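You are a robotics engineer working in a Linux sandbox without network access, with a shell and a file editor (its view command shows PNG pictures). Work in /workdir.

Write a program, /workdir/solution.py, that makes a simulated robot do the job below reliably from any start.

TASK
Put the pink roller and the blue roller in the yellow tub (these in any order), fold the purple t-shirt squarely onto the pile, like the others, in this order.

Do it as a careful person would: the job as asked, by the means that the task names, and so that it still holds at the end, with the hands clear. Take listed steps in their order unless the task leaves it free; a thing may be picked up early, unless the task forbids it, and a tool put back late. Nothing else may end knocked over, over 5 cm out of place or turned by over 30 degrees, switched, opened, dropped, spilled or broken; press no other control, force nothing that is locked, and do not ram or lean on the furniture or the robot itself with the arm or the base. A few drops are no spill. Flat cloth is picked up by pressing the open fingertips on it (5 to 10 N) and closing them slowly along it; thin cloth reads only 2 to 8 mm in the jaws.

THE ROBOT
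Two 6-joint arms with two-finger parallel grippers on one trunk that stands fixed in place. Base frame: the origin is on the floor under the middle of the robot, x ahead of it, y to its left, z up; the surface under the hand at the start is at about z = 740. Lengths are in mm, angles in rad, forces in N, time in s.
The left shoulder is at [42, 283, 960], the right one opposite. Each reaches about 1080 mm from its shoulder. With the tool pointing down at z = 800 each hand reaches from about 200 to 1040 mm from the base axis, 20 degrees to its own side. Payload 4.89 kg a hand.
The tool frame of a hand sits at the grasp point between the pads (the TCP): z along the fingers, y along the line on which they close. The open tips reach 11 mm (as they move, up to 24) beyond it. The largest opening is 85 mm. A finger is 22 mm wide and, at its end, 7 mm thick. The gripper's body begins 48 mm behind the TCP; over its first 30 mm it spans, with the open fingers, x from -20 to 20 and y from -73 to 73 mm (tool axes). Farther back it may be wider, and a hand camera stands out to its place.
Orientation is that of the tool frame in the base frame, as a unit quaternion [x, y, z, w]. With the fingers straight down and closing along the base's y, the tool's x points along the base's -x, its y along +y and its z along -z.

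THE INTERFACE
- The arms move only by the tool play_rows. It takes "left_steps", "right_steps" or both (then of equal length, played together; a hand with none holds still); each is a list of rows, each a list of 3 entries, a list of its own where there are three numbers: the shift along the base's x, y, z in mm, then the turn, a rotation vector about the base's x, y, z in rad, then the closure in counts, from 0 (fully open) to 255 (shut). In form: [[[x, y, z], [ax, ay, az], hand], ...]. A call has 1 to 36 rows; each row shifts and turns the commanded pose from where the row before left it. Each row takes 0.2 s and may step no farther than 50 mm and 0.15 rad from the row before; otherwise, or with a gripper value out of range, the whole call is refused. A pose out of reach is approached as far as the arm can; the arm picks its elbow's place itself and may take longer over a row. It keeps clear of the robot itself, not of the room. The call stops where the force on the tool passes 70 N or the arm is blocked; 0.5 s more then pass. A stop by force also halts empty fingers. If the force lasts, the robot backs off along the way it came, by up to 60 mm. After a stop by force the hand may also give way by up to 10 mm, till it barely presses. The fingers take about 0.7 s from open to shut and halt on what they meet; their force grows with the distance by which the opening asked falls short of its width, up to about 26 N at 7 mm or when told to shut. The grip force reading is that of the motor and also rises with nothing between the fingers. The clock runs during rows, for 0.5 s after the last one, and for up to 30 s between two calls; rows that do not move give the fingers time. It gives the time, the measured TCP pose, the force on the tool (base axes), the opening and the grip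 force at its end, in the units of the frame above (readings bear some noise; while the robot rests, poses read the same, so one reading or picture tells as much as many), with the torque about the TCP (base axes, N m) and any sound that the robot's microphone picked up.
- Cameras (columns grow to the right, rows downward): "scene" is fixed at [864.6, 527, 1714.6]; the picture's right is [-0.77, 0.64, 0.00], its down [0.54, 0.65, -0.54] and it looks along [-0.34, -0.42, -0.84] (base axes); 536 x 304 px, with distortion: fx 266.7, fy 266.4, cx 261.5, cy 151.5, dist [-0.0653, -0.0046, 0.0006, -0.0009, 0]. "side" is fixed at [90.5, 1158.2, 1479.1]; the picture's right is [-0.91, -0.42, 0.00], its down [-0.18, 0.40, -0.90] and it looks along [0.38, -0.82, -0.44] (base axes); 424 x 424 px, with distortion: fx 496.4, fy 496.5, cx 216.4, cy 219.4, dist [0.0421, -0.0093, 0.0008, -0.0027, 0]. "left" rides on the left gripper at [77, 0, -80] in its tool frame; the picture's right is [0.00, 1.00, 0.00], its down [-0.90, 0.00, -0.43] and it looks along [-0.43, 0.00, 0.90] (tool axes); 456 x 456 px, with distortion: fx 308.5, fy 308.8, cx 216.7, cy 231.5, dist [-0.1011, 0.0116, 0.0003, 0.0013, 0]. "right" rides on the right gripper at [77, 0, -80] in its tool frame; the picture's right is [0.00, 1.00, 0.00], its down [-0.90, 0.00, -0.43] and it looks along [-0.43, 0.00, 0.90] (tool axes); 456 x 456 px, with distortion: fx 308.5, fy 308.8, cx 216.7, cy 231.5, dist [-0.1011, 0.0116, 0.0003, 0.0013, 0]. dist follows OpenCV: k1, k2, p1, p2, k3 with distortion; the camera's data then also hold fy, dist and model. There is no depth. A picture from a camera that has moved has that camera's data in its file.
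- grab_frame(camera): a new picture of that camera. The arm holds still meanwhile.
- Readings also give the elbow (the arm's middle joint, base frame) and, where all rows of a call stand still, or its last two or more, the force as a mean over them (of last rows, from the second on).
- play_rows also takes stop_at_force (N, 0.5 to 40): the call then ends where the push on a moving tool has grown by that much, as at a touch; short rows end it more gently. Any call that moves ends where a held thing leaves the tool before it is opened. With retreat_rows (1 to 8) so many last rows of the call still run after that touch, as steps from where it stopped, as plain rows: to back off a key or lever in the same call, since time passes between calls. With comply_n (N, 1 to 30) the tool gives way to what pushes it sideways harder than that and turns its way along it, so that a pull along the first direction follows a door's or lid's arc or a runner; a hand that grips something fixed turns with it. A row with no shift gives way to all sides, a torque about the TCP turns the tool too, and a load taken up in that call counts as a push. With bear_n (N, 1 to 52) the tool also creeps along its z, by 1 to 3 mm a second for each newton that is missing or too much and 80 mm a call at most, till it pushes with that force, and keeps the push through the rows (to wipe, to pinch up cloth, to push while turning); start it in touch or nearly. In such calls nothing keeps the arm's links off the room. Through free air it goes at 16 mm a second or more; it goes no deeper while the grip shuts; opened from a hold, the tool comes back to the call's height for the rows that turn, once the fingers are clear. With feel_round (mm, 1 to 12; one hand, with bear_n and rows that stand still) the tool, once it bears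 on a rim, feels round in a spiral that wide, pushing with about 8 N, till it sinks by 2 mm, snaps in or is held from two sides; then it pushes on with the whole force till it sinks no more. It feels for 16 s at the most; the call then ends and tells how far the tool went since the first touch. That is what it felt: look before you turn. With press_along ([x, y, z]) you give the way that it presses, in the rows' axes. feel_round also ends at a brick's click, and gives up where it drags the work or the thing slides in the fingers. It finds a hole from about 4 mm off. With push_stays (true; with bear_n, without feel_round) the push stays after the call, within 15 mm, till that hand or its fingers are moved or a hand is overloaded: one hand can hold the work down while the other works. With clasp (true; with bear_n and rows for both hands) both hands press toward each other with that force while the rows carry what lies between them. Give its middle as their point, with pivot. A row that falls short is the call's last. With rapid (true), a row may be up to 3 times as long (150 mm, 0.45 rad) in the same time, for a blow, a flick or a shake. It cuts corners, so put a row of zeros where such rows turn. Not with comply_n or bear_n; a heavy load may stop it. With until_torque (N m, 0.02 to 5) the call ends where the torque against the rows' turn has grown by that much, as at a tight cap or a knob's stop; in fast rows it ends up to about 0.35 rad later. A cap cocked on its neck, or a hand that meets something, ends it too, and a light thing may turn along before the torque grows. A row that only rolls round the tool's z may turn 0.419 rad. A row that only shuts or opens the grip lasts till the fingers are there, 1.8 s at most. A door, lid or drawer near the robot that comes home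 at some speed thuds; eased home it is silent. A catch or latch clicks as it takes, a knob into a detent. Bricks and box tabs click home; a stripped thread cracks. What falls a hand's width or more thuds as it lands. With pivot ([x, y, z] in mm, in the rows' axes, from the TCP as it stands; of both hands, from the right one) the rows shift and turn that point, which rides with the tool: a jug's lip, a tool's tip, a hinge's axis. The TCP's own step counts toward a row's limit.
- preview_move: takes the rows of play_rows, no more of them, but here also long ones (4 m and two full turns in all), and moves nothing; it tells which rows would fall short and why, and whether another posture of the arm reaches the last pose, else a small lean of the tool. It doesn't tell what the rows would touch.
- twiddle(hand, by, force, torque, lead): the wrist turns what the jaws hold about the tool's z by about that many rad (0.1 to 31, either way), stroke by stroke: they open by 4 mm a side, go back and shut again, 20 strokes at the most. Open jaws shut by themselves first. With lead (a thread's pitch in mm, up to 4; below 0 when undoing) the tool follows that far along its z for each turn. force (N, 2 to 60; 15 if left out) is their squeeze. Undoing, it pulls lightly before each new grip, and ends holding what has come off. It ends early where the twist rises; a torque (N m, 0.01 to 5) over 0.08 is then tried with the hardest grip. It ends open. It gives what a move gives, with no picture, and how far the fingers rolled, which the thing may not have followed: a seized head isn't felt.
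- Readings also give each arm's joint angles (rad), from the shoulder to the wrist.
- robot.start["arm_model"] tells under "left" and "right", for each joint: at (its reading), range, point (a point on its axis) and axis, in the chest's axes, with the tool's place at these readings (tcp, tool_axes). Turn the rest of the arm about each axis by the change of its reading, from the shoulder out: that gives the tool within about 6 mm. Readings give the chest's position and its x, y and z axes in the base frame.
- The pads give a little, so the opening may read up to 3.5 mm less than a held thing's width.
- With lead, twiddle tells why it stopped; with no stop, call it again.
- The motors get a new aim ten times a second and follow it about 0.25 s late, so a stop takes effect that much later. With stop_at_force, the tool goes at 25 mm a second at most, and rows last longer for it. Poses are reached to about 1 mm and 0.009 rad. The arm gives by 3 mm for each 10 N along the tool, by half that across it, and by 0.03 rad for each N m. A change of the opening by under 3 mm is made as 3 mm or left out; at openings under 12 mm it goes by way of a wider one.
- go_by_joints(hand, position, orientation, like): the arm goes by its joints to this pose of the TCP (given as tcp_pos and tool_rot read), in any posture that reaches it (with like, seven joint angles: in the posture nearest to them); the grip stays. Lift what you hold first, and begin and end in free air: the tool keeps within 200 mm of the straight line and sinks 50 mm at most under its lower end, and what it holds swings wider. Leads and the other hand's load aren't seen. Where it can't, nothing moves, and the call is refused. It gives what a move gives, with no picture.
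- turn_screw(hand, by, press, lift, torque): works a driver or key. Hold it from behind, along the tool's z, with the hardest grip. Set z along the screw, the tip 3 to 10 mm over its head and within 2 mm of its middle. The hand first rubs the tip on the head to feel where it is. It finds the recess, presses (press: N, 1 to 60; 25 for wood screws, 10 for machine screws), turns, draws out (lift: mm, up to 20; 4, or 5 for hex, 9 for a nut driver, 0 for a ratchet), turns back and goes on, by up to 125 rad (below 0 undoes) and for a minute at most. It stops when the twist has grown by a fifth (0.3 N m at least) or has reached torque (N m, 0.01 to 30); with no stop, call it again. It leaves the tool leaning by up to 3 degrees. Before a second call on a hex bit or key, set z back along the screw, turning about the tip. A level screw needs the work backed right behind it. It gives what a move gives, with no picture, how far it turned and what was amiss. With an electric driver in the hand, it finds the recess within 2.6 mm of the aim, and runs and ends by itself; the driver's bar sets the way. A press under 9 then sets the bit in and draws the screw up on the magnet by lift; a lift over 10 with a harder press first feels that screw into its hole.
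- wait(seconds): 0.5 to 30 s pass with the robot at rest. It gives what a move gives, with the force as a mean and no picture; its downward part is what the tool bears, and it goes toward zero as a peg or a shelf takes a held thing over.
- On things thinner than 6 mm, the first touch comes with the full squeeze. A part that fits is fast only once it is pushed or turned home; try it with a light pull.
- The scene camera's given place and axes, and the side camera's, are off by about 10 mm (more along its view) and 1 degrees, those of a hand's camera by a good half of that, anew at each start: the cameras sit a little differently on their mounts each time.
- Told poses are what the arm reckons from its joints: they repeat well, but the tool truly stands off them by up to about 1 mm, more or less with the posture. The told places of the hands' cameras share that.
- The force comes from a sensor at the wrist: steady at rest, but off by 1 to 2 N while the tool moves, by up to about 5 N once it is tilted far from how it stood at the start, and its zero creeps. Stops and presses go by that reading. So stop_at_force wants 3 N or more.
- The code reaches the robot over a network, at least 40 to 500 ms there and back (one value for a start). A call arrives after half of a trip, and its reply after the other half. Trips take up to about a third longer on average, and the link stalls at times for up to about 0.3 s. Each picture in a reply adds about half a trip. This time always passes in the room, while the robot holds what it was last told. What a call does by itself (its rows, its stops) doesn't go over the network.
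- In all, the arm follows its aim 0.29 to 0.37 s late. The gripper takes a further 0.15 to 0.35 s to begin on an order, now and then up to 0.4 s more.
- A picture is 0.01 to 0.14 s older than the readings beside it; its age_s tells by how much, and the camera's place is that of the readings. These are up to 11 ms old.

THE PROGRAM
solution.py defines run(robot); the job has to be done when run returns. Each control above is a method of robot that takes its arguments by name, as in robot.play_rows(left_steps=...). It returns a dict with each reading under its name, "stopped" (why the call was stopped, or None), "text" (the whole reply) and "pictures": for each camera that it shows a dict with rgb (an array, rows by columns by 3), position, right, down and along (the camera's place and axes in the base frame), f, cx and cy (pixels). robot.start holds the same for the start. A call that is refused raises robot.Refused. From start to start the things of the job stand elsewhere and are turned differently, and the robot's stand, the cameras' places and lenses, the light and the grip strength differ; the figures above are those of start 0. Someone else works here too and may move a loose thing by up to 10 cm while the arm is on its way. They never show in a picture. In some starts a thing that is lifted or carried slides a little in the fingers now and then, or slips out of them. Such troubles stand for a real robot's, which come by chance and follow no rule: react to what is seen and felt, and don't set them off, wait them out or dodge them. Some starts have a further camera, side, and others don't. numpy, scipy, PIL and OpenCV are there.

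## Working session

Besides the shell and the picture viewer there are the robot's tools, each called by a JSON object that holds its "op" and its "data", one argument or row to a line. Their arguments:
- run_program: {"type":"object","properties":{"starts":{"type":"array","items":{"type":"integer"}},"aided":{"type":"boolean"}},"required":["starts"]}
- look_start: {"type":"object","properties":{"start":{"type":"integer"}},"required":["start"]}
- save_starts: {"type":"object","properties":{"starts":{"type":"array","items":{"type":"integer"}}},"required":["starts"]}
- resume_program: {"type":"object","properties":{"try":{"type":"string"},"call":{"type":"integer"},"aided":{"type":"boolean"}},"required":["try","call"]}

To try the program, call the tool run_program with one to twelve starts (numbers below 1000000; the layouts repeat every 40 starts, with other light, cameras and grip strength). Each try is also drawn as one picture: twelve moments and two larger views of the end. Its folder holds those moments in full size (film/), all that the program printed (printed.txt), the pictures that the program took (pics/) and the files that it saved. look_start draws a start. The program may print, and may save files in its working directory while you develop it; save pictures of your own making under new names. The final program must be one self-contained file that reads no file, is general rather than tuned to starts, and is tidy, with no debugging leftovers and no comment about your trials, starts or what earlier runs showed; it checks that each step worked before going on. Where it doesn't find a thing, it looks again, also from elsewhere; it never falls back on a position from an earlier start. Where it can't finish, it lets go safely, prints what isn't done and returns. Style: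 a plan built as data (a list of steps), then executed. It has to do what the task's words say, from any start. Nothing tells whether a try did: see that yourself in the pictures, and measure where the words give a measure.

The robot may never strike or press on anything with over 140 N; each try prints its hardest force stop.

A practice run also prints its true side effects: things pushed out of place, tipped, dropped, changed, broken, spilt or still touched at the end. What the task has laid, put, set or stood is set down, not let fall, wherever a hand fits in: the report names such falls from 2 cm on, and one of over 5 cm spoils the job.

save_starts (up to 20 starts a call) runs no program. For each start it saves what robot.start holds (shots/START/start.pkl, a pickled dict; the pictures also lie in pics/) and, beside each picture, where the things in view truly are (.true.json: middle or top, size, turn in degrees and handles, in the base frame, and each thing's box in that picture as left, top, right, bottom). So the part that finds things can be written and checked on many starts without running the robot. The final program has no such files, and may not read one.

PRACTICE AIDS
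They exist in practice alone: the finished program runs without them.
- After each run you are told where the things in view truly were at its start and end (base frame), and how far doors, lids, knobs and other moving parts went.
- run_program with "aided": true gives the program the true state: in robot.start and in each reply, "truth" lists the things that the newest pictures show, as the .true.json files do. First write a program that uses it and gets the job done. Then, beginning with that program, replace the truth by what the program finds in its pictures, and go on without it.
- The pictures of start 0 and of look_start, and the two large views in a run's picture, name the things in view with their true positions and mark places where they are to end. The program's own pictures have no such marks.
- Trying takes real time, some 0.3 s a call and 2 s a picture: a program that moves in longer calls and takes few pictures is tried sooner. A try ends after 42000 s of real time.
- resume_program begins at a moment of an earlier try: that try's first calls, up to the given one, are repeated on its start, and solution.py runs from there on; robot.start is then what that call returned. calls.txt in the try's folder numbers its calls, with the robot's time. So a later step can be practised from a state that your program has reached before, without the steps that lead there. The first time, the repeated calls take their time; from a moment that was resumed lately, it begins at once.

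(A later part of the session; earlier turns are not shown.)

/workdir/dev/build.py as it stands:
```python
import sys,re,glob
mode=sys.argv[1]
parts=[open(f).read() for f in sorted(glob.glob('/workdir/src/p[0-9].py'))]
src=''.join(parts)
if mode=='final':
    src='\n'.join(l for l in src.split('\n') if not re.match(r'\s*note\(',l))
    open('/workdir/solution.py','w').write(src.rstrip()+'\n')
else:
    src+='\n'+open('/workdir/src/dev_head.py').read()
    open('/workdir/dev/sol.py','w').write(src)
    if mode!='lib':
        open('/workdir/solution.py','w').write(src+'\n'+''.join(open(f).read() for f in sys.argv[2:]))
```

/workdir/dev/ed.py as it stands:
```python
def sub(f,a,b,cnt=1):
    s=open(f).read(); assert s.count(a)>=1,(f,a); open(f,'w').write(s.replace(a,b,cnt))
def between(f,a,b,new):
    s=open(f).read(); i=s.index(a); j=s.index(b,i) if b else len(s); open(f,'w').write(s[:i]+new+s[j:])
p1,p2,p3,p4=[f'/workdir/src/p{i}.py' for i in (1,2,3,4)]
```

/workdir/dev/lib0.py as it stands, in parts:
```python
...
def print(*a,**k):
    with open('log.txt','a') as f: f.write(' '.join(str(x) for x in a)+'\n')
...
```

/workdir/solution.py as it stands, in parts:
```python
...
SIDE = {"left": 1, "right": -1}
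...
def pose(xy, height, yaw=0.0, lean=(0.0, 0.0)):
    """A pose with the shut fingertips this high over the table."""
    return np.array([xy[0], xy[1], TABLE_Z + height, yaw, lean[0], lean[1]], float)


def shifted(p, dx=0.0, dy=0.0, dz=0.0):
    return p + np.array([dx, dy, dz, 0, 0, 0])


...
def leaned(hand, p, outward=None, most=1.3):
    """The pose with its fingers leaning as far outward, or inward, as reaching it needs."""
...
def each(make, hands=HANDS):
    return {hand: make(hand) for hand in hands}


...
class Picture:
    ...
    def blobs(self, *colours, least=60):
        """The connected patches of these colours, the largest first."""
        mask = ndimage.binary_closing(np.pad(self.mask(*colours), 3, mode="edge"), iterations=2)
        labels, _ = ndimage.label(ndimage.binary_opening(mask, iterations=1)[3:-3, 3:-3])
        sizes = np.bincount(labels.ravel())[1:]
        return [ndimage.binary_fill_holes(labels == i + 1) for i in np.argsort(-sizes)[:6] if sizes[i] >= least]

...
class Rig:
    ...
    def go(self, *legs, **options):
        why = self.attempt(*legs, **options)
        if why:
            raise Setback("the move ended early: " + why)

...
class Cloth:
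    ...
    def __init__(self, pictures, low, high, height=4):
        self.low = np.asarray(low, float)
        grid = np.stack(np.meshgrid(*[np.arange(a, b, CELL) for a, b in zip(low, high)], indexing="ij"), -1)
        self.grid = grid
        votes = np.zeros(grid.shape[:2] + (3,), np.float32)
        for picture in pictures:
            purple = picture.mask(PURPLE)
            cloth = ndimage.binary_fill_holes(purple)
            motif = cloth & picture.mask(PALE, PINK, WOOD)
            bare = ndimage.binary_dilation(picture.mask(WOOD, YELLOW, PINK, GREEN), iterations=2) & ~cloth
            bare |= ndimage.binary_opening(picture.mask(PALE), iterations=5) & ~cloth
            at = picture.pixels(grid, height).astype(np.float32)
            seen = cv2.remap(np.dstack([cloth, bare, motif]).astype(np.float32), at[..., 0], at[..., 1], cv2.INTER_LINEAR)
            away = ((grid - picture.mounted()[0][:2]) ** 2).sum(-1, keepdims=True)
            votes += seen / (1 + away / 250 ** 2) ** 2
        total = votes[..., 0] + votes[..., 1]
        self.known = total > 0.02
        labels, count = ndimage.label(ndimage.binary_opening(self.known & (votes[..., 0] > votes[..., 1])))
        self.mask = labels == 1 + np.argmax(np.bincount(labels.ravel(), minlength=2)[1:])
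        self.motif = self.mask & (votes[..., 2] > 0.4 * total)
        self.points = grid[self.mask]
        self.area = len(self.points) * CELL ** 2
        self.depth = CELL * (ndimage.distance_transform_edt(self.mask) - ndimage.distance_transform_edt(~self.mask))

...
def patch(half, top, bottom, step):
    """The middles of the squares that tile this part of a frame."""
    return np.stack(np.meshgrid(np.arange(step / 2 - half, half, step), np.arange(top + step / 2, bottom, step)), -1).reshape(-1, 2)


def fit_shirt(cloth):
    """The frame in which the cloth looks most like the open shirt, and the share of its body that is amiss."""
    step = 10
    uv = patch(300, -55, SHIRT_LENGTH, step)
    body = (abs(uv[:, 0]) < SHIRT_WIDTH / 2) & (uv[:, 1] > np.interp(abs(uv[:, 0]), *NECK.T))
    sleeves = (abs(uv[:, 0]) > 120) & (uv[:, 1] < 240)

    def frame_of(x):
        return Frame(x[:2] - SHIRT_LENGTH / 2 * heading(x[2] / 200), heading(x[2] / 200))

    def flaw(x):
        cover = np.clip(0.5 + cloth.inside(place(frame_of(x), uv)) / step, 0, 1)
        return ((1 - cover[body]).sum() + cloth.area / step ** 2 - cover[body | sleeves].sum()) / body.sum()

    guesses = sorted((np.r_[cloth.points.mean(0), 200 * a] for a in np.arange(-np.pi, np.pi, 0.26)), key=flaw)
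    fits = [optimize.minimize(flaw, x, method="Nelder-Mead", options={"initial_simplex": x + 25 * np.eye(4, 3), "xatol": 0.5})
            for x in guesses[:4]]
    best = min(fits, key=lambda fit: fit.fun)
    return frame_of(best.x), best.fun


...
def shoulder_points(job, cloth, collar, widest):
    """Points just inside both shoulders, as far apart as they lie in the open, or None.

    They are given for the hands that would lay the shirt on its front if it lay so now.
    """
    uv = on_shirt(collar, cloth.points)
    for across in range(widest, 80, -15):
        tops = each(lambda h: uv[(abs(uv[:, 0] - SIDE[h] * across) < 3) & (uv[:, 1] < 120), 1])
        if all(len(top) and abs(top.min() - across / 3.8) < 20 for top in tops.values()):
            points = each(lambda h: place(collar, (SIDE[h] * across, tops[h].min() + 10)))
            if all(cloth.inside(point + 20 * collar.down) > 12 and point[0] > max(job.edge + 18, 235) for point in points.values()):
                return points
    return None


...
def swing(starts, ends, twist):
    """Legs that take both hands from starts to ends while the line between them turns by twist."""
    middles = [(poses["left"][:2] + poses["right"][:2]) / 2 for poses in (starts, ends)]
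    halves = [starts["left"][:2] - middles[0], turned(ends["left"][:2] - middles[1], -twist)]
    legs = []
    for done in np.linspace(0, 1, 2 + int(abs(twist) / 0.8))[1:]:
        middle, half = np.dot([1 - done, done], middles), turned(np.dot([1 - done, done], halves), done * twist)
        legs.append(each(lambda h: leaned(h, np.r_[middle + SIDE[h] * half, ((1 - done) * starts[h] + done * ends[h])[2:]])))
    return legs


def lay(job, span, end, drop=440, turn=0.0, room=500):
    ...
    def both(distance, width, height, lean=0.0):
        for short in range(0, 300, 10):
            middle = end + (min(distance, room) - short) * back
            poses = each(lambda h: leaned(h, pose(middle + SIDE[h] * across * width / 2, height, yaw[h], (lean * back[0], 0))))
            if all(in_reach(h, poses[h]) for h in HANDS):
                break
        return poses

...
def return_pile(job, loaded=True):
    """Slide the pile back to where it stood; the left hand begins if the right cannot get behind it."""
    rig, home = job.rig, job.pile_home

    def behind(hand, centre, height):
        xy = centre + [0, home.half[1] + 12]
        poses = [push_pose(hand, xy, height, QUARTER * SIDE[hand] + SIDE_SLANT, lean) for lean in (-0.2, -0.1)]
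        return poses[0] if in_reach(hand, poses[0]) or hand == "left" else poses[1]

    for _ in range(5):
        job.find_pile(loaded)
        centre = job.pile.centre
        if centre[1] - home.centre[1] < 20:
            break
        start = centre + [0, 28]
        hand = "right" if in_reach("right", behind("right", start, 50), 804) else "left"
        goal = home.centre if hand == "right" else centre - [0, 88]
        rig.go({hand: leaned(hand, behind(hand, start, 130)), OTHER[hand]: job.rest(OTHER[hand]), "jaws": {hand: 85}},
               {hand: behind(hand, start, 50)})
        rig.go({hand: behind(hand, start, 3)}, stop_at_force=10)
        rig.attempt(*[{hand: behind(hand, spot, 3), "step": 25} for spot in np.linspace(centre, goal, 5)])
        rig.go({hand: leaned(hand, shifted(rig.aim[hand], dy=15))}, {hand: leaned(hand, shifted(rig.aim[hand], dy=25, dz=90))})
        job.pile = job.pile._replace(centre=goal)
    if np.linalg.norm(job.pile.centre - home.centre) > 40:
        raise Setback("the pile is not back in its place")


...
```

```bash
cd /workdir && cat > dev/lint.py <<'EOF'
import ast,builtins,re,sys
src=open('/workdir/solution.py').read(); T=ast.parse(src)
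stores=set();loads={}
for n in ast.walk(T):
    if isinstance(n,ast.Name): (stores.add(n.id) if isinstance(n.ctx,ast.Store) else loads.setdefault(n.id,[]).append(n.lineno))
    elif isinstance(n,(ast.FunctionDef,ast.ClassDef)): stores.add(n.name)
    elif isinstance(n,ast.arg): stores.add(n.arg)
    elif isinstance(n,ast.alias): stores.add((n.asname or n.name).split('.')[0])
    elif isinstance(n,ast.ExceptHandler) and n.name: stores.add(n.name)
attrs={n.attr for n in ast.walk(T) if isinstance(n,ast.Attribute) and isinstance(n.ctx,ast.Load)}
print('undefined',[k for k in loads if k not in stores and not hasattr(builtins,k)])
print('unused',[k for k in stores if k not in loads and k not in attrs])
print('attrs unused',{n.attr for n in ast.walk(T) if isinstance(n,ast.Attribute) and isinstance(n.ctx,ast.Store)}-attrs)
for f in ast.walk(T):
    if isinstance(f,ast.FunctionDef):
        st={n.id for n in ast.walk(f) if isinstance(n,ast.Name) and isinstance(n.ctx,ast.Store)}|{a.arg for a in f.args.args}
        ld={n.id for n in ast.walk(f) if isinstance(n,ast.Name) and isinstance(n.ctx,ast.Load)}
        u=st-ld-{'_','self'}
        if u: print(f.name,u)
for i,l in enumerate(src.split('\n')):
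    if len(l)>124: print(i+1,len(l),l.strip()[:70])
EOF
python3 dev/lint.py
```

```text
undefined []
unused ['run', '__init__', '_']
attrs unused set()
__init__ {'count'}
836 132 return np.stack(np.meshgrid(np.arange(step / 2 - half, half, step), np
854 126 fits = [optimize.minimize(flaw, x, method="Nelder-Mead", options={"ini
891 132 if all(cloth.inside(point + 20 * collar.down) > 12 and point[0] > max(
969 125 legs.append(each(lambda h: leaned(h, np.r_[middle + SIDE[h] * half, ((
987 127 poses = each(lambda h: leaned(h, pose(middle + SIDE[h] * across * widt
1357 127 rig.go({hand: leaned(hand, shifted(rig.aim[hand], dy=15))}, {hand: lea
```

```bash
cd /workdir && cat > /tmp/e4.py <<'EOF'
exec(open('/workdir/dev/ed.py').read())
sub(p3,'labels, count = ndimage.label','labels, _ = ndimage.label')
sub(p3,'''    return np.stack(np.meshgrid(np.arange(step / 2 - half, half, step), np.arange(top + step / 2, bottom, step)), -1).reshape(-1, 2)
''','''    across, down = np.meshgrid(np.arange(step / 2 - half, half, step), np.arange(top + step / 2, bottom, step))
    return np.c_[across.ravel(), down.ravel()]
''')
sub(p3,'''    fits = [optimize.minimize(flaw, x, method="Nelder-Mead", options={"initial_simplex": x + 25 * np.eye(4, 3), "xatol": 0.5})
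            for x in guesses[:4]]
''','''    fits = [optimize.minimize(flaw, x, method="Nelder-Mead",
                              options={"initial_simplex": x + 25 * np.eye(4, 3), "xatol": 0.5}) for x in guesses[:4]]
''')
sub(p3,'''> 12 and point[0] > max(job.edge + 18, 235) for point in points.values()):''','''> 12 and point[0] > max(job.edge + 18, 235)
                   for point in points.values()):''')
sub(p3,'''        legs.append(each(lambda h: leaned(h, np.r_[middle + SIDE[h] * half, ((1 - done) * starts[h] + done * ends[h])[2:]])))
''','''        blend = each(lambda h: (1 - done) * starts[h] + done * ends[h])
        legs.append(each(lambda h: leaned(h, np.r_[middle + SIDE[h] * half, blend[h][2:]])))
''')
sub(p3,'''            poses = each(lambda h: leaned(h, pose(middle + SIDE[h] * across * width / 2, height, yaw[h], (lean * back[0], 0))))
''','''            poses = each(lambda h: leaned(h, pose(middle + SIDE[h] * across * width / 2, height, yaw[h],
                                                  (lean * back[0], 0))))
''')
sub(p4,'''        rig.go({hand: leaned(hand, shifted(rig.aim[hand], dy=15))}, {hand: leaned(hand, shifted(rig.aim[hand], dy=25, dz=90))})
''','''        rig.go(*[{hand: leaned(hand, shifted(rig.aim[hand], dy=back, dz=up))} for back, up in ((15, 0), (25, 90))])
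''')
EOF
python3 /tmp/e4.py; python3 dev/build.py lib; python3 dev/build.py final; python3 dev/lint.py; cp solution.py final_028.py
```

```text
undefined []
unused ['run', '_', '__init__']
attrs unused set()
```

{"op": "run_program", "data": {
  "starts": [217,220,221,223,224,226,227,228,229,230,237,238]
}}

```text
start 217: the program ran to its end; ended at 524 s after 298 calls; force stops 0; side effects: none; picture: runs/028_start217/film.png
truly, at the start (base frame, mm): pink roller middle [452.0, -235.0, 756.0], turned 172.0 degrees; roller tub top [353.0, -482.0, 744.0], turned -94.0 degrees; blue roller middle [366.0, -293.0, 756.0], turned -27.0 degrees; purple pyjama t-shirt middle [573.0, 316.0, 770.0], its own corners (two of the hem, then the upper outer ends) [[678.0, 277.0, 746.0], [531.0, 217.0, 746.0], [565.0, 255.0, 759.0], [640.0, 364.0, 745.0]], the middle of its top edge [495.0, 317.0, 745.0], 22% lying open; white laundry basket middle [578.0, 298.0, 770.0], turned 13.0 degrees; folded pink t-shirt middle [578.0, -581.0, 771.0], turned -89.0 degrees; folded green t-shirt middle [587.0, -576.0, 750.0], turned -91.0 degrees
truly, at the end (base frame, mm): pink roller middle [353.0, -455.0, 761.0], turned 86.0 degrees; roller tub top [353.0, -482.0, 744.0], turned -94.0 degrees; blue roller middle [348.0, -512.0, 761.0], turned -94.0 degrees; purple pyjama t-shirt middle [570.0, -571.0, 796.0], its own corners (two of the hem, then the upper outer ends) [[696.0, -552.0, 800.0], [699.0, -609.0, 794.0], [564.0, -556.0, 807.0], [526.0, -505.0, 793.0]], the middle of its top edge [679.0, -579.0, 801.0], 25% lying open; yellow tub middle [353.0, -482.0, 765.0], turned -94.0 degrees; folded pink t-shirt middle [581.0, -580.0, 771.0], turned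 -90.0 degrees; white laundry basket middle [578.0, 298.0, 770.0], turned 13.0 degrees; folded green t-shirt middle [587.0, -585.0, 750.0], turned -91.0 degrees
spread the t-shirt out: the move ended early: out of reach
spread the t-shirt out: the move ended early: out of reach
spread the t-shirt out: the fingers do not bear on the cloth

start 220: the program ran to its end; ended at 388 s after 226 calls; force stops 0; side effects: none; picture: runs/028_start220/film.png
truly, at the start (base frame, mm): pink roller middle [556.0, -222.0, 756.0], turned -173.0 degrees; roller tub top [449.0, -468.0, 744.0], turned -109.0 degrees; blue roller middle [489.0, -262.0, 756.0], turned 151.0 degrees; purple pyjama t-shirt middle [684.0, 316.0, 770.0], its own corners (two of the hem, then the upper outer ends) [[755.0, 230.0, 746.0], [598.0, 251.0, 746.0], [646.0, 267.0, 759.0], [765.0, 324.0, 745.0]], the middle of its top edge [616.0, 356.0, 745.0], 22% lying open; white laundry basket middle [678.0, 298.0, 770.0], turned -17.0 degrees; yellow tub middle [449.0, -468.0, 765.0], turned -109.0 degrees; folded pink t-shirt middle [678.0, -581.0, 771.0], turned -89.0 degrees; folded green t-shirt middle [687.0, -576.0, 750.0], turned -91.0 degrees
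truly, at the end (base frame, mm): pink roller middle [463.0, -417.0, 760.0], turned 71.0 degrees; roller tub top [449.0, -468.0, 744.0], turned -109.0 degrees; blue roller middle [434.0, -498.0, 761.0], turned -109.0 degrees; purple pyjama t-shirt middle [679.0, -573.0, 796.0], its own corners (two of the hem, then the upper outer ends) [[782.0, -537.0, 796.0], [792.0, -622.0, 801.0], [673.0, -571.0, 802.0], [681.0, -529.0, 791.0]], the middle of its top edge [789.0, -590.0, 793.0], 25% lying open; yellow tub middle [449.0, -468.0, 765.0], turned -109.0 degrees; folded pink t-shirt middle [680.0, -579.0, 771.0], turned -91.0 degrees; white globe bulb middle [538.0, 564.0, 777.0], turned 90.0 degrees; white laundry basket middle [678.0, 298.0, 770.0], turned -17.0 degrees; folded green t-shirt middle [686.0, -583.0, 750.0], turned -91.0 degrees; white globe bulb middle [618.0, 564.0, 777.0], turned 90.0 degrees; white globe bulb middle [538.0, 630.0, 777.0], turned 90.0 degrees

start 221: the program ran to its end; ended at 413 s after 221 calls; force stops 0; side effects: none; picture: runs/028_start221/film.png
truly, at the start (base frame, mm): pink roller middle [484.0, -149.0, 756.0], turned -166.0 degrees; roller tub top [376.0, -348.0, 744.0], turned -81.0 degrees; blue roller middle [476.0, -69.0, 756.0], turned 101.0 degrees; purple pyjama t-shirt middle [611.0, 468.0, 770.0], its own corners (two of the hem, then the upper outer ends) [[721.0, 451.0, 746.0], [589.0, 363.0, 746.0], [615.0, 407.0, 759.0], [667.0, 528.0, 745.0]], the middle of its top edge [534.0, 454.0, 745.0], 22% lying open; white laundry basket middle [619.0, 451.0, 770.0], turned 24.0 degrees; white globe bulb middle [568.0, 714.0, 777.0], turned 90.0 degrees; white globe bulb middle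 [648.0, 714.0, 777.0], turned 90.0 degrees; white globe bulb middle [488.0, 714.0, 777.0], turned 90.0 degrees; grey bulb tray middle [568.0, 747.0, 751.0], turned -90.0 degrees; white globe bulb middle [648.0, 780.0, 777.0], turned 90.0 degrees; white globe bulb middle [488.0, 780.0, 777.0], turned 90.0 degrees; yellow tub middle [376.0, -348.0, 765.0], turned -81.0 degrees; folded pink t-shirt middle [628.0, -431.0, 771.0], turned -89.0 degrees
truly, at the end (base frame, mm): pink roller middle [374.0, -373.0, 760.0], turned 97.0 degrees; roller tub top [376.0, -348.0, 744.0], turned -81.0 degrees; blue roller middle [366.0, -319.0, 761.0], turned 98.0 degrees; purple pyjama t-shirt middle [624.0, -430.0, 795.0], its own corners (two of the hem, then the upper outer ends) [[756.0, -411.0, 790.0], [745.0, -499.0, 794.0], [657.0, -400.0, 794.0], [634.0, -445.0, 802.0]], the middle of its top edge [724.0, -425.0, 797.0], 27% lying open; yellow tub middle [376.0, -348.0, 765.0], turned -81.0 degrees; folded pink t-shirt middle [630.0, -428.0, 771.0], turned -91.0 degrees; white laundry basket middle [619.0, 451.0, 770.0], turned 24.0 degrees; folded green t-shirt middle [634.0, -433.0, 750.0], turned -91.0 degrees; white globe bulb middle [488.0, 714.0, 777.0], turned 90.0 degrees; white globe bulb middle [568.0, 714.0, 777.0], turned 90.0 degrees; white globe bulb middle [488.0, 780.0, 777.0], turned 90.0 degrees

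start 223: the program ran to its end; ended at 364 s after 228 calls; force stops 0; side effects: none; picture: runs/028_start223/film.png
truly, at the start (base frame, mm): pink roller middle [602.0, -69.0, 756.0], turned -172.0 degrees; roller tub top [562.0, -352.0, 744.0], turned -70.0 degrees; blue roller middle [681.0, -154.0, 756.0], turned -81.0 degrees; purple pyjama t-shirt middle [859.0, 488.0, 770.0], its own corners (two of the hem, then the upper outer ends) [[945.0, 417.0, 746.0], [787.0, 408.0, 746.0], [831.0, 433.0, 759.0], [938.0, 511.0, 745.0]], the middle of its top edge [785.0, 514.0, 745.0], 22% lying open; yellow tub middle [562.0, -352.0, 765.0], turned -70.0 degrees; folded pink t-shirt middle [828.0, -431.0, 771.0], turned -89.0 degrees
truly, at the end (base frame, mm): pink roller middle [569.0, -379.0, 761.0], turned 109.0 degrees; roller tub top [562.0, -352.0, 744.0], turned -70.0 degrees; blue roller middle [551.0, -333.0, 761.0], turned -70.0 degrees; purple pyjama t-shirt middle [827.0, -443.0, 795.0], its own corners (two of the hem, then the upper outer ends) [[937.0, -348.0, 803.0], [947.0, -493.0, 794.0], [847.0, -436.0, 786.0], [808.0, -384.0, 800.0]], the middle of its top edge [930.0, -440.0, 790.0], 27% lying open; yellow tub middle [562.0, -352.0, 765.0], turned -70.0 degrees; white globe bulb middle [688.0, 714.0, 777.0], turned 90.0 degrees; folded pink t-shirt middle [832.0, -430.0, 771.0], turned -91.0 degrees; folded green t-shirt middle [835.0, -436.0, 750.0], turned -91.0 degrees
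take the t-shirt out: the left hand has no cloth

start 224: the program ran to its end; ended at 449 s after 258 calls; force stops 0; side effects: none; picture: runs/028_start224/film.png
truly, at the start (base frame, mm): pink roller middle [542.0, -115.0, 756.0], turned 178.0 degrees; roller tub top [518.0, -446.0, 744.0], turned -120.0 degrees; blue roller middle [558.0, -256.0, 756.0], turned 157.0 degrees; purple pyjama t-shirt middle [793.0, 446.0, 770.0], its own corners (two of the hem, then the upper outer ends) [[890.0, 390.0, 746.0], [735.0, 355.0, 746.0], [775.0, 387.0, 759.0], [867.0, 482.0, 745.0]], the middle of its top edge [716.0, 459.0, 745.0], 22% lying open; white laundry basket middle [794.0, 427.0, 770.0], turned 4.0 degrees; yellow tub middle [518.0, -446.0, 765.0], turned -120.0 degrees; white globe bulb middle [718.0, 664.0, 777.0], turned 90.0 degrees
truly, at the end (base frame, mm): pink roller middle [529.0, -419.0, 761.0], turned 60.0 degrees; roller tub top [518.0, -446.0, 744.0], turned -120.0 degrees; blue roller middle [503.0, -463.0, 761.0], turned 60.0 degrees; purple pyjama t-shirt middle [770.0, -476.0, 794.0], its own corners (two of the hem, then the upper outer ends) [[899.0, -462.0, 791.0], [890.0, -560.0, 793.0], [778.0, -418.0, 799.0], [742.0, -414.0, 791.0]], the middle of its top edge [876.0, -472.0, 798.0], 28% lying open; yellow tub middle [518.0, -446.0, 765.0], turned -120.0 degrees; folded pink t-shirt middle [785.0, -476.0, 771.0], turned -90.0 degrees; white laundry basket middle [794.0, 427.0, 770.0], turned 4.0 degrees; white globe bulb middle [718.0, 664.0, 777.0], turned 90.0 degrees; folded green t-shirt middle [789.0, -481.0, 750.0], turned -91.0 degrees

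start 226: the program ran to its end; ended at 414 s after 246 calls; force stops 0; side effects: none; picture: runs/028_start226/film.png
truly, at the start (base frame, mm): pink roller middle [721.0, -170.0, 756.0], turned -176.0 degrees; roller tub top [705.0, -420.0, 744.0], turned -88.0 degrees; blue roller middle [688.0, -289.0, 756.0], turned -4.0 degrees; purple pyjama t-shirt middle [912.0, 382.0, 770.0], its own corners (two of the hem, then the upper outer ends) [[1003.0, 318.0, 746.0], [846.0, 298.0, 746.0], [888.0, 325.0, 759.0], [989.0, 411.0, 745.0]], the middle of its top edge [836.0, 403.0, 745.0], 22% lying open; yellow tub middle [705.0, -420.0, 765.0], turned -88.0 degrees; folded pink t-shirt middle [928.0, -530.0, 771.0], turned -89.0 degrees; folded green t-shirt middle [937.0, -526.0, 750.0], turned -91.0 degrees
truly, at the end (base frame, mm): pink roller middle [703.0, -451.0, 761.0], turned -88.0 degrees; roller tub top [705.0, -420.0, 744.0], turned -88.0 degrees; blue roller middle [704.0, -389.0, 761.0], turned 92.0 degrees; purple pyjama t-shirt middle [924.0, -529.0, 795.0], its own corners (two of the hem, then the upper outer ends) [[1054.0, -490.0, 794.0], [1021.0, -554.0, 787.0], [918.0, -527.0, 798.0], [898.0, -511.0, 791.0]], the middle of its top edge [1031.0, -504.0, 800.0], 27% lying open; yellow tub middle [705.0, -420.0, 765.0], turned -88.0 degrees; white globe bulb middle [788.0, 614.0, 777.0], turned 90.0 degrees; white globe bulb middle [788.0, 680.0, 777.0], turned 90.0 degrees; white globe bulb middle [868.0, 614.0, 777.0], turned 90.0 degrees

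start 227: the program ran to its end; ended at 1806 s after 839 calls; force stops 0; side effects: none; picture: runs/028_start227/film.png
truly, at the start (base frame, mm): pink roller middle [702.0, -271.0, 756.0], turned 174.0 degrees; roller tub top [682.0, -600.0, 744.0], turned -81.0 degrees; blue roller middle [748.0, -358.0, 756.0], turned 158.0 degrees; purple pyjama t-shirt middle [911.0, 274.0, 770.0], its own corners (two of the hem, then the upper outer ends) [[981.0, 187.0, 746.0], [824.0, 210.0, 746.0], [873.0, 225.0, 759.0], [993.0, 281.0, 745.0]], the middle of its top edge [844.0, 314.0, 745.0], 22% lying open
truly, at the end (base frame, mm): pink roller middle [679.0, -626.0, 760.0], turned 98.0 degrees; roller tub top [682.0, -600.0, 744.0], turned -81.0 degrees; blue roller middle [670.0, -573.0, 761.0], turned 99.0 degrees; purple pyjama t-shirt middle [755.0, -45.0, 759.0], its own corners (two of the hem, then the upper outer ends) [[765.0, -184.0, 762.0], [804.0, -272.0, 742.0], [762.0, -34.0, 756.0], [744.0, -36.0, 780.0]], the middle of its top edge [679.0, 41.0, 790.0], 38% lying open; yellow tub middle [682.0, -600.0, 765.0], turned -81.0 degrees
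take the t-shirt out: the move ended early: out of reach
take the t-shirt out: the move ended early: out of reach
take the t-shirt out: the move ended early: out of reach
take the t-shirt out: the move ended early: out of reach
take the t-shirt out: the move ended early: out of reach
take the t-shirt out: the move ended early: out of reach
take the t-shirt out: the cloth is out of reach
take the t-shirt out: the move ended early: out of reach
take the t-shirt out: the move ended early: out of reach
take the t-shirt out: the move ended early: out of reach
take the t-shirt out: the move ended early: out of reach
take the t-shirt out: the move ended early: out of reach
take the t-shirt out: the move ended early: out of reach
take the t-shirt out: the move ended early: out of reach
take the t-shirt out: the move ended early: out of reach
take the t-shirt out: the move ended early: out of reach
take the t-shirt out: the move ended early: out of reach
take the t-shirt out: the move ended early: out of reach
take the t-shirt out: the move ended early: out of reach
take the t-shirt out: the move ended early: out of reach
take the t-shirt out: the move ended early: out of reach
take the t-shirt out: the move ended early: out of reach
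take the t-shirt out: the move ended early: out of reach
take the t-shirt out: the move ended early: out of reach
take the t-shirt out: the move ended early: out of reach
take the t-shirt out: the move ended early: out of reach
take the t-shirt out: the move ended early: out of reach
take the t-shirt out: the move ended early: out of reach
take the t-shirt out: the move ended early: out of reach
take the t-shirt out: the cloth is out of reach
Not done: take the t-shirt out; spread the t-shirt out; fold its right side in; fold its left side in; fold it in half; slide the pile within reach of both hands; lay the t-shirt on the pile; slide the pile back; check the rollers and take the hands clear

start 228: the program ran to its end; ended at 556 s after 269 calls; force stops 0; side effects: none; picture: runs/028_start228/film.png
truly, at the start (base frame, mm): pink roller middle [637.0, -72.0, 756.0], turned 168.0 degrees; roller tub top [559.0, -332.0, 744.0], turned -95.0 degrees; blue roller middle [683.0, -225.0, 756.0], turned -16.0 degrees; purple pyjama t-shirt middle [815.0, 480.0, 770.0], its own corners (two of the hem, then the upper outer ends) [[910.0, 421.0, 746.0], [754.0, 391.0, 746.0], [795.0, 421.0, 759.0], [889.0, 514.0, 745.0]], the middle of its top edge [738.0, 496.0, 745.0], 22% lying open; white laundry basket middle [815.0, 461.0, 770.0], turned 2.0 degrees; yellow tub middle [559.0, -332.0, 765.0], turned -95.0 degrees; white globe bulb middle [688.0, 714.0, 777.0], turned 90.0 degrees; white globe bulb middle [768.0, 714.0, 777.0], turned 90.0 degrees
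truly, at the end (base frame, mm): pink roller middle [562.0, -305.0, 761.0], turned 85.0 degrees; roller tub top [559.0, -332.0, 744.0], turned -95.0 degrees; blue roller middle [556.0, -355.0, 761.0], turned 85.0 degrees; purple pyjama t-shirt middle [834.0, -436.0, 796.0], its own corners (two of the hem, then the upper outer ends) [[934.0, -400.0, 798.0], [942.0, -468.0, 787.0], [883.0, -423.0, 802.0], [819.0, -382.0, 791.0]], the middle of its top edge [942.0, -429.0, 797.0], 27% lying open; yellow tub middle [559.0, -332.0, 765.0], turned -95.0 degrees; white globe bulb middle [688.0, 714.0, 777.0], turned 90.0 degrees; folded pink t-shirt middle [831.0, -430.0, 771.0], turned -90.0 degrees; white laundry basket middle [815.0, 461.0, 770.0], turned 2.0 degrees; folded green t-shirt middle [834.0, -435.0, 750.0], turned -91.0 degrees
take the t-shirt out: the right hand has no cloth

start 229: the program ran to its end; ended at 359 s after 223 calls; force stops 0; side effects: none; picture: runs/028_start229/film.png
truly, at the start (base frame, mm): pink roller middle [546.0, -153.0, 756.0], turned 30.0 degrees; roller tub top [427.0, -453.0, 744.0], turned -109.0 degrees; blue roller middle [502.0, -248.0, 756.0], turned 22.0 degrees; purple pyjama t-shirt middle [699.0, 427.0, 770.0], its own corners (two of the hem, then the upper outer ends) [[778.0, 348.0, 746.0], [620.0, 354.0, 746.0], [666.0, 374.0, 759.0], [779.0, 443.0, 745.0]], the middle of its top edge [628.0, 460.0, 745.0], 22% lying open; white laundry basket middle [695.0, 408.0, 770.0], turned -11.0 degrees; yellow tub middle [427.0, -453.0, 765.0], turned -109.0 degrees; folded pink t-shirt middle [678.0, -481.0, 771.0], turned -89.0 degrees; folded green t-shirt middle [686.0, -476.0, 750.0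], turned -91.0 degrees
truly, at the end (base frame, mm): pink roller middle [432.0, -432.0, 761.0], turned -107.0 degrees; roller tub top [427.0, -453.0, 744.0], turned -109.0 degrees; blue roller middle [422.0, -466.0, 761.0], turned 71.0 degrees; purple pyjama t-shirt middle [676.0, -482.0, 796.0], its own corners (two of the hem, then the upper outer ends) [[780.0, -374.0, 771.0], [793.0, -528.0, 789.0], [685.0, -477.0, 797.0], [672.0, -455.0, 791.0]], the middle of its top edge [780.0, -481.0, 788.0], 26% lying open; yellow tub middle [427.0, -453.0, 765.0], turned -109.0 degrees; folded pink t-shirt middle [678.0, -482.0, 771.0], turned -91.0 degrees; white globe bulb middle [538.0, 664.0, 777.0], turned 90.0 degrees; white laundry basket middle [695.0, 408.0, 770.0], turned -11.0 degrees; folded green t-shirt middle [683.0, -486.0, 750.0], turned -91.0 degrees; white globe bulb middle [618.0, 664.0, 777.0], turned 90.0 degrees; white globe bulb middle [538.0, 730.0, 777.0], turned 90.0 degrees; white globe bulb middle [698.0, 664.0, 777.0], turned 90.0 degrees

start 230: the program ran to its end; ended at 334 s after 210 calls; force stops 0; side effects: none; picture: runs/028_start230/film.png
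truly, at the start (base frame, mm): pink roller middle [556.0, -244.0, 756.0], turned 163.0 degrees; roller tub top [429.0, -439.0, 744.0], turned -94.0 degrees; blue roller middle [488.0, -260.0, 756.0], turned -12.0 degrees; purple pyjama t-shirt middle [710.0, 359.0, 770.0], its own corners (two of the hem, then the upper outer ends) [[801.0, 294.0, 746.0], [643.0, 275.0, 746.0], [686.0, 302.0, 759.0], [787.0, 387.0, 745.0]], the middle of its top edge [634.0, 380.0, 745.0], 22% lying open; white laundry basket middle [709.0, 340.0, 770.0], turned -2.0 degrees; yellow tub middle [429.0, -439.0, 765.0], turned -94.0 degrees
truly, at the end (base frame, mm): pink roller middle [426.0, -410.0, 761.0], turned 86.0 degrees; roller tub top [429.0, -439.0, 744.0], turned -94.0 degrees; blue roller middle [424.0, -467.0, 761.0], turned 86.0 degrees; purple pyjama t-shirt middle [671.0, -573.0, 795.0], its own corners (two of the hem, then the upper outer ends) [[786.0, -539.0, 792.0], [768.0, -622.0, 798.0], [678.0, -568.0, 798.0], [662.0, -534.0, 790.0]], the middle of its top edge [772.0, -566.0, 792.0], 25% lying open; yellow tub middle [429.0, -439.0, 765.0], turned -94.0 degrees; white globe bulb middle [538.0, 564.0, 777.0], turned 90.0 degrees; white globe bulb middle [618.0, 564.0, 777.0], turned 90.0 degrees; white globe bulb middle [538.0, 630.0, 777.0], turned 90.0 degrees; folded pink t-shirt middle [677.0, -580.0, 771.0], turned -91.0 degrees; white laundry basket middle [709.0, 340.0, 770.0], turned -2.0 degrees; folded green t-shirt middle [682.0, -584.0, 750.0], turned -91.0 degrees; grey bulb tray middle [618.0, 597.0, 751.0], turned -90.0 degrees

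start 237: the program ran to its end; ended at 492 s after 277 calls; force stops 0; side effects: none; picture: runs/028_start237/film.png
truly, at the start (base frame, mm): pink roller middle [700.0, -100.0, 756.0], turned 41.0 degrees; roller tub top [589.0, -359.0, 744.0], turned -76.0 degrees; blue roller middle [634.0, -109.0, 756.0], turned 148.0 degrees; purple pyjama t-shirt middle [781.0, 507.0, 770.0], its own corners (two of the hem, then the upper outer ends) [[873.0, 444.0, 746.0], [717.0, 421.0, 746.0], [759.0, 450.0, 759.0], [858.0, 537.0, 745.0]], the middle of its top edge [706.0, 527.0, 745.0], 22% lying open; yellow tub middle [589.0, -359.0, 765.0], turned -76.0 degrees; folded pink t-shirt middle [828.0, -431.0, 771.0], turned -89.0 degrees; folded green t-shirt middle [836.0, -426.0, 750.0], turned -91.0 degrees
truly, at the end (base frame, mm): pink roller middle [590.0, -388.0, 761.0], turned -76.0 degrees; roller tub top [589.0, -359.0, 744.0], turned -76.0 degrees; blue roller middle [577.0, -334.0, 760.0], turned -76.0 degrees; purple pyjama t-shirt middle [827.0, -425.0, 796.0], its own corners (two of the hem, then the upper outer ends) [[940.0, -409.0, 791.0], [927.0, -447.0, 797.0], [817.0, -384.0, 798.0], [838.0, -390.0, 790.0]], the middle of its top edge [942.0, -416.0, 801.0], 26% lying open; yellow tub middle [589.0, -359.0, 765.0], turned -76.0 degrees; white laundry basket middle [781.0, 488.0, 770.0], turned -1.0 degrees; white globe bulb middle [688.0, 714.0, 777.0], turned 90.0 degrees; folded pink t-shirt middle [831.0, -427.0, 771.0], turned -91.0 degrees; folded green t-shirt middle [834.0, -432.0, 750.0], turned -91.0 degrees

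start 238: the program ran to its end; ended at 378 s after 224 calls; force stops 0; side effects: none; picture: runs/028_start238/film.png
truly, at the start (base frame, mm): pink roller middle [748.0, -122.0, 756.0], turned 19.0 degrees; roller tub top [640.0, -407.0, 744.0], turned -109.0 degrees; blue roller middle [650.0, -136.0, 756.0], turned 176.0 degrees; purple pyjama t-shirt middle [904.0, 447.0, 770.0], its own corners (two of the hem, then the upper outer ends) [[1000.0, 389.0, 746.0], [845.0, 358.0, 746.0], [885.0, 388.0, 759.0], [979.0, 482.0, 745.0]], the middle of its top edge [827.0, 462.0, 745.0], 22% lying open; yellow tub middle [640.0, -407.0, 765.0], turned -109.0 degrees; white laundry basket middle [905.0, 428.0, 770.0], turned 2.0 degrees
truly, at the end (base frame, mm): pink roller middle [643.0, -404.0, 761.0], turned -109.0 degrees; roller tub top [640.0, -407.0, 744.0], turned -109.0 degrees; blue roller middle [623.0, -458.0, 760.0], turned -109.0 degrees; purple pyjama t-shirt middle [870.0, -484.0, 798.0], its own corners (two of the hem, then the upper outer ends) [[990.0, -475.0, 809.0], [996.0, -547.0, 792.0], [874.0, -448.0, 805.0], [843.0, -432.0, 798.0]], the middle of its top edge [970.0, -480.0, 811.0], 25% lying open; yellow tub middle [640.0, -407.0, 765.0], turned -109.0 degrees; white globe bulb middle [738.0, 664.0, 777.0], turned 90.0 degrees; folded pink t-shirt middle [876.0, -482.0, 771.0], turned -91.0 degrees
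```

View /workdir/runs/028_start227/film.png

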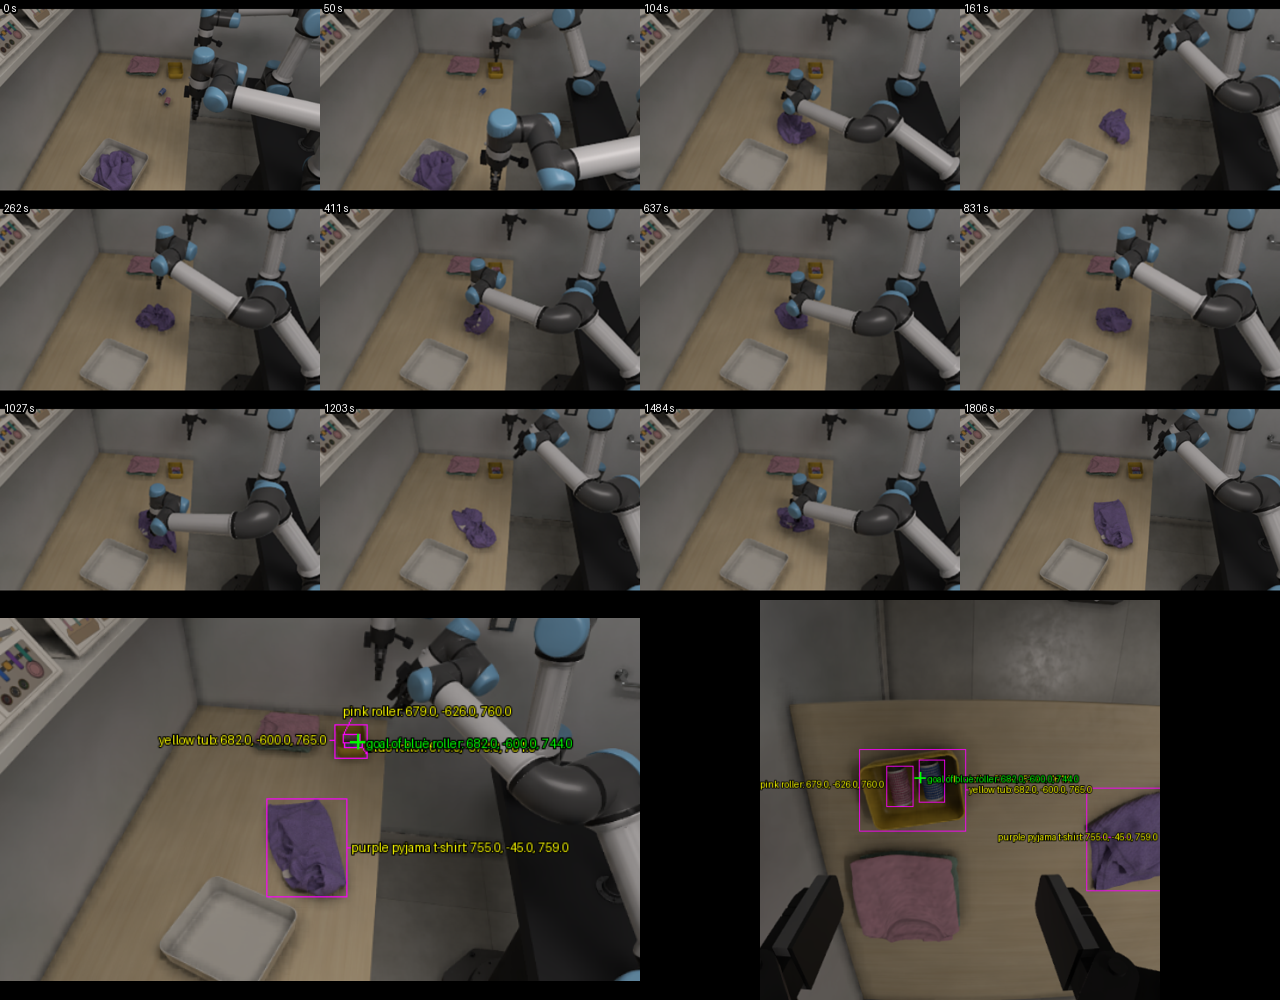

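```bash
cd /workdir; cat dev/off.py dev/cam.py; sed -n 48,100p runs/028_start227/calls.txt | tr '\n' ';'; ls runs/028_start227 runs/028_start227/film; ls runs/028_start227/pics | wc -l; ls runs/028_start227/pics | head -70 | tr '\n' ' '; cat runs/028_start227/pics/020_*.json
```

```text
import os,sys,glob,json,time; os.environ['NOTE']='1'
os.system('python3 /workdir/dev/build.py lib')
sys.path.insert(0,'/workdir/dev')
from sol import *
import sol
from cam import load
def pics(d,h): return sorted(glob.glob(f'{d}/pics/*{h}.png'))
import json,cv2,numpy as np
def load(path):
    d=json.load(open(path+'.json'))
    d={k:(np.array(v) if isinstance(v,list) else v) for k,v in d.items()}
    d['rgb']=cv2.imread(path+'.png')[:,:,::-1].copy()
    return d
def K(c): return np.array([[c['f'],0,c['cx']],[0,c['fy'],c['cy']],[0,0,1]])
def rays(c,px):
    n=cv2.undistortPoints(np.array(px,float).reshape(-1,1,2),K(c),np.array(c['dist'],float)).reshape(-1,2)
    return n[:,:1]*c['right']+n[:,1:]*c['down']+c['along']
def onz(c,px,z):
    r=rays(c,px); return c['position']+r*((z-c['position'][2])/r[:,2:])
def onx(c,px,x):
    r=rays(c,px); return c['position']+r*((x-c['position'][0])/r[:,:1])
def tri(cs,pxs):
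    A=np.zeros((3,3));b=np.zeros(3)
    for c,p in zip(cs,pxs):
        r=rays(c,[p])[0];r/=np.linalg.norm(r);M=np.eye(3)-np.outer(r,r);A+=M;b+=M@c['position']
    return np.linalg.solve(A,b)
def proj(c,P):
    P=np.array(P,float).reshape(-1,3)-c['position']
    q=np.stack([P@c['right'],P@c['down'],P@c['along']],1)
    return cv2.projectPoints(q,np.zeros(3),np.zeros(3),K(c),np.array(c['dist'],float))[0].reshape(-1,2)
def ortho(c,x0,x1,y0,y1,z=744,res=1.):
    X,Y=np.meshgrid(np.arange(x0,x1,res),np.arange(y0,y1,res),indexing='ij')
    p=proj(c,np.stack([X,Y,X*0+z],-1)).reshape(*X.shape,2).astype('f4')
    return cv2.remap(c['rgb'],p[...,0],p[...,1],cv2.INTER_CUBIC)
48 70.4 s play_rows;49 73.3 s play_rows;50 75.2 s play_rows;51 77.4 s play_rows;52 77.6 s grab_frame;53 80.5 s play_rows;54 80.8 s grab_frame;55 83.0 s play_rows;56 85.5 s play_rows;57 88.6 s play_rows;58 96.2 s play_rows;59 97.9 s play_rows;60 101.0 s play_rows;61 101.2 s grab_frame;62 104.5 s play_rows;63 106.2 s play_rows;64 108.6 s play_rows;65 112.9 s play_rows;66 115.7 s play_rows;67 118.8 s play_rows;68 123.2 s play_rows;69 125.6 s play_rows;70 128.1 s play_rows;71 131.3 s play_rows;72 131.6 s grab_frame;73 133.8 s play_rows;74 134.1 s grab_frame;75 137.0 s play_rows;76 137.2 s grab_frame;77 140.0 s play_rows;78 140.2 s grab_frame;79 142.5 s play_rows;80 142.7 s grab_frame;81 145.2 s play_rows;82 147.0 s play_rows;83 149.8 s play_rows;84 155.7 s play_rows;85 157.6 s play_rows;86 160.9 s play_rows;87 161.2 s grab_frame;88 164.2 s play_rows;89 167.0 s play_rows;90 169.4 s play_rows;91 173.6 s play_rows;92 176.3 s play_rows;93 180.4 s play_rows;94 184.7 s play_rows;95 186.4 s play_rows;96 187.9 s play_rows;97 191.0 s play_rows;98 191.2 s grab_frame;99 193.4 s play_rows;100 193.6 s grab_frame;runs/028_start227:
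calls.txt
film
film.png
pics
printed.txt
solution.py

runs/028_start227/film:
00_0s.png
01_50s.png
02_104s.png
03_161s.png
04_262s.png
05_411s.png
06_637s.png
07_831s.png
08_1027s.png
09_1203s.png
10_1484s.png
11_1806s.png
406
000_left.json 000_left.png 000_right.json 000_right.png 000_scene.json 000_scene.png 000_side.json 000_side.png 002_left.json 002_left.png 003_right.json 003_right.png 005_left.json 005_left.png 007_right.json 007_right.png 009_left.json 009_left.png 010_right.json 010_right.png 013_left.json 013_left.png 014_right.json 014_right.png 016_left.json 016_left.png 017_right.json 017_right.png 020_left.json 020_left.png 021_right.json 021_right.png 023_right.json 023_right.png 026_right.json 026_right.png 029_right.json 029_right.png 031_right.json 031_right.png 038_right.json 038_right.png 044_right.json 044_right.png 046_right.json 046_right.png 049_right.json 049_right.png 051_right.json 051_right.png 058_right.json 058_right.png 064_right.json 064_right.png 067_left.json 067_left.png 076_left.json 076_left.png 091_left.json 091_left.png 093_left.json 093_left.png 095_left.json 095_left.png 098_left.json 098_left.png 100_left.json 100_left.png 109_left.json 109_left.png {"position": [627.7, 158.5, 1168.9], "right": [0.0043, 1.0, 0.0032], "down": [0.9623, -0.0051, 0.2718], "along": [0.2718, 0.0019, -0.9623], "f": 308.5, "cx": 216.7, "cy": 231.5, "fy": 308.8, "dist": [-0.1011, 0.0116, 0.0003, 0.0013, 0], "model": "radial", "age_s": 0.023}
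```

```bash
cd /workdir && ls shots | tr '\n' ' '; ls shots/27 shots/27/pics; python3 - <<'EOF'
import json,glob
for f in sorted(glob.glob('/workdir/shots/27/pics/*.true.json'))[:2]: print(f,open(f).read()[:1500])
EOF
cat dev/tab.py | head -30; cat dev/t37.py | head -40
```

```text
0 1 10 11 12 13 14 15 16 17 18 19 2 20 21 22 23 24 25 26 27 28 29 3 30 31 32 33 34 35 36 37 38 39 4 5 6 7 8 9 shots/27:
pics
start.pkl

shots/27/pics:
000_left.json
000_left.png
000_left.true.json
000_right.json
000_right.png
000_right.true.json
000_scene.json
000_scene.png
000_scene.true.json
000_side.json
000_side.png
000_side.true.json
/workdir/shots/27/pics/000_left.true.json {"time_s": 0.0, "things": [{"name": "pink roller", "centre": [702.0, -270.0, 756.0], "size": [33.0, 33.0, 60.0], "yaw": 174.0, "tilt": 90, "foot_top_z": [740.0, 773.0]}, {"name": "roller tub", "top": [682.0, -600.0, 744.0], "size": [136.0, 96.0], "yaw": -81.0}, {"name": "blue roller", "centre": [748.0, -358.0, 756.0], "size": [33.0, 33.0, 60.0], "yaw": 158.0, "tilt": 90, "foot_top_z": [740.0, 773.0]}, {"name": "purple pyjama t-shirt", "centre": [911.0, 274.0, 770.0], "corners": [[818.0, 354.0, 776.0], [845.0, 163.0, 748.0], [1004.0, 187.0, 756.0], [997.0, 347.0, 752.0]], "top_z": 823.0, "own_corners": [[981.0, 187.0, 746.0], [824.0, 210.0, 746.0], [873.0, 225.0, 759.0], [993.0, 281.0, 745.0]], "lies_open": 0.22, "neck": [844.0, 314.0, 745.0], "box": [205, 344, 358, 442]}, {"name": "yellow tub", "centre": [682.0, -600.0, 765.0], "size": [150.0, 110.0, 50.0], "yaw": -81.0, "tilt": 0, "foot_top_z": [740.0, 790.0]}]}
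/workdir/shots/27/pics/000_right.true.json {"time_s": 0.0, "things": [{"name": "pink roller", "centre": [702.0, -270.0, 756.0], "size": [33.0, 33.0, 60.0], "yaw": 174.0, "tilt": 90, "foot_top_z": [740.0, 773.0], "box": [282, 177, 337, 208]}, {"name": "roller tub", "top": [682.0, -600.0, 744.0], "size": [136.0, 96.0], "yaw": -81.0}, {"name": "blue roller", "centre": [748.0, -358.0, 756.0], "size": [33.0, 33.0, 60.0], "yaw": 158.0, "tilt": 90, "foot_top_z": [740.0, 773.0], "box": [213, 207, 264, 244]}, {"name": "purple pyjama t-shirt", "centre": [911.0, 274.0, 770.0], "corners": [[818.0, 354.0, 776.0], [845.0, 163.0, 748.0], [1004.0, 187.0, 756.0], [997.0, 347.0, 752.0]], "top_z": 823.0, "own_corners": [[981.0, 187.0, 746.0], [824.0, 210.0, 746.0], [873.0, 225.0, 759.0], [993.0, 281.0, 745.0]], "lies_open": 0.22, "neck": [844.0, 314.0, 745.0]}, {"name": "yellow tub", "centre": [682.0, -600.0, 765.0], "size": [150.0, 110.0, 50.0], "yaw": -81.0, "tilt": 0, "foot_top_z": [740.0, 790.0], "box": [-34, 125, 114, 234]}]}
import json,glob,numpy as np,collections
rows=[];names=collections.Counter()
for s in range(40):
    T={}
    for f in glob.glob(f'shots/{s}/pics/*.true.json'):
        for t in json.load(open(f))['things']: T.setdefault(t['name'],t)
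    names.update(list(T))
    b=T.get('white laundry basket',{}); tub=T.get('yellow tub') or T.get('roller tub') or {}
    pile=[t for n,t in T.items() if ('pink' in n or 'green' in n) and 'roller' not in n]
    p=pile[0].get('centre') if pile else None
    rows.append((s,p,b.get('centre'),b.get('yaw'),(tub.get('centre') or tub.get('top')),tub.get('yaw'),len(glob.glob(f'shots/{s}/pics/*side.png'))))
for r in rows: print(r)
print(names)
exec(open('/workdir/dev/states.py').read())
from multiprocessing import Pool
def one(d):
    L=open(d+'/log.txt').read(); m=re.search(r'\npile \(\[(\d+) (-\d+)',L); w=re.search(r'edge (\d+) wall (-\d+)',L)
    if not m: return ''
    P={}
    for h in HANDS:
        e=Eye(); P[h]=[Picture(load(f[:-4]),e) for f in [x for x in pics(d,h) if '/000_' not in x][:7 if h=='right' else 6]]
    x=int(m[1])
    return f"{d[5:]} edge {x-381} first {table_edge([P[h][0] for h in HANDS]):.0f} last {table_edge([P[h][5] for h in HANDS]):.0f} wall {int(m[2])-165} old {w and w[2]} new {table_end(P['right'][:6],x):.0f} {table_end(P['right'][6:],x):.0f} ref "+str([np.round(np.median(P[h][0].eye.wood,0),2).tolist() for h in HANDS])+' spread '+str([round(float(np.ptp(np.array(P[h][0].eye.wood)[:,1])),2) for h in HANDS])
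print('\n'.join(Pool(2).map(one,sorted(glob.glob('runs/021_*')+glob.glob('runs/01[67]_*')))))
```

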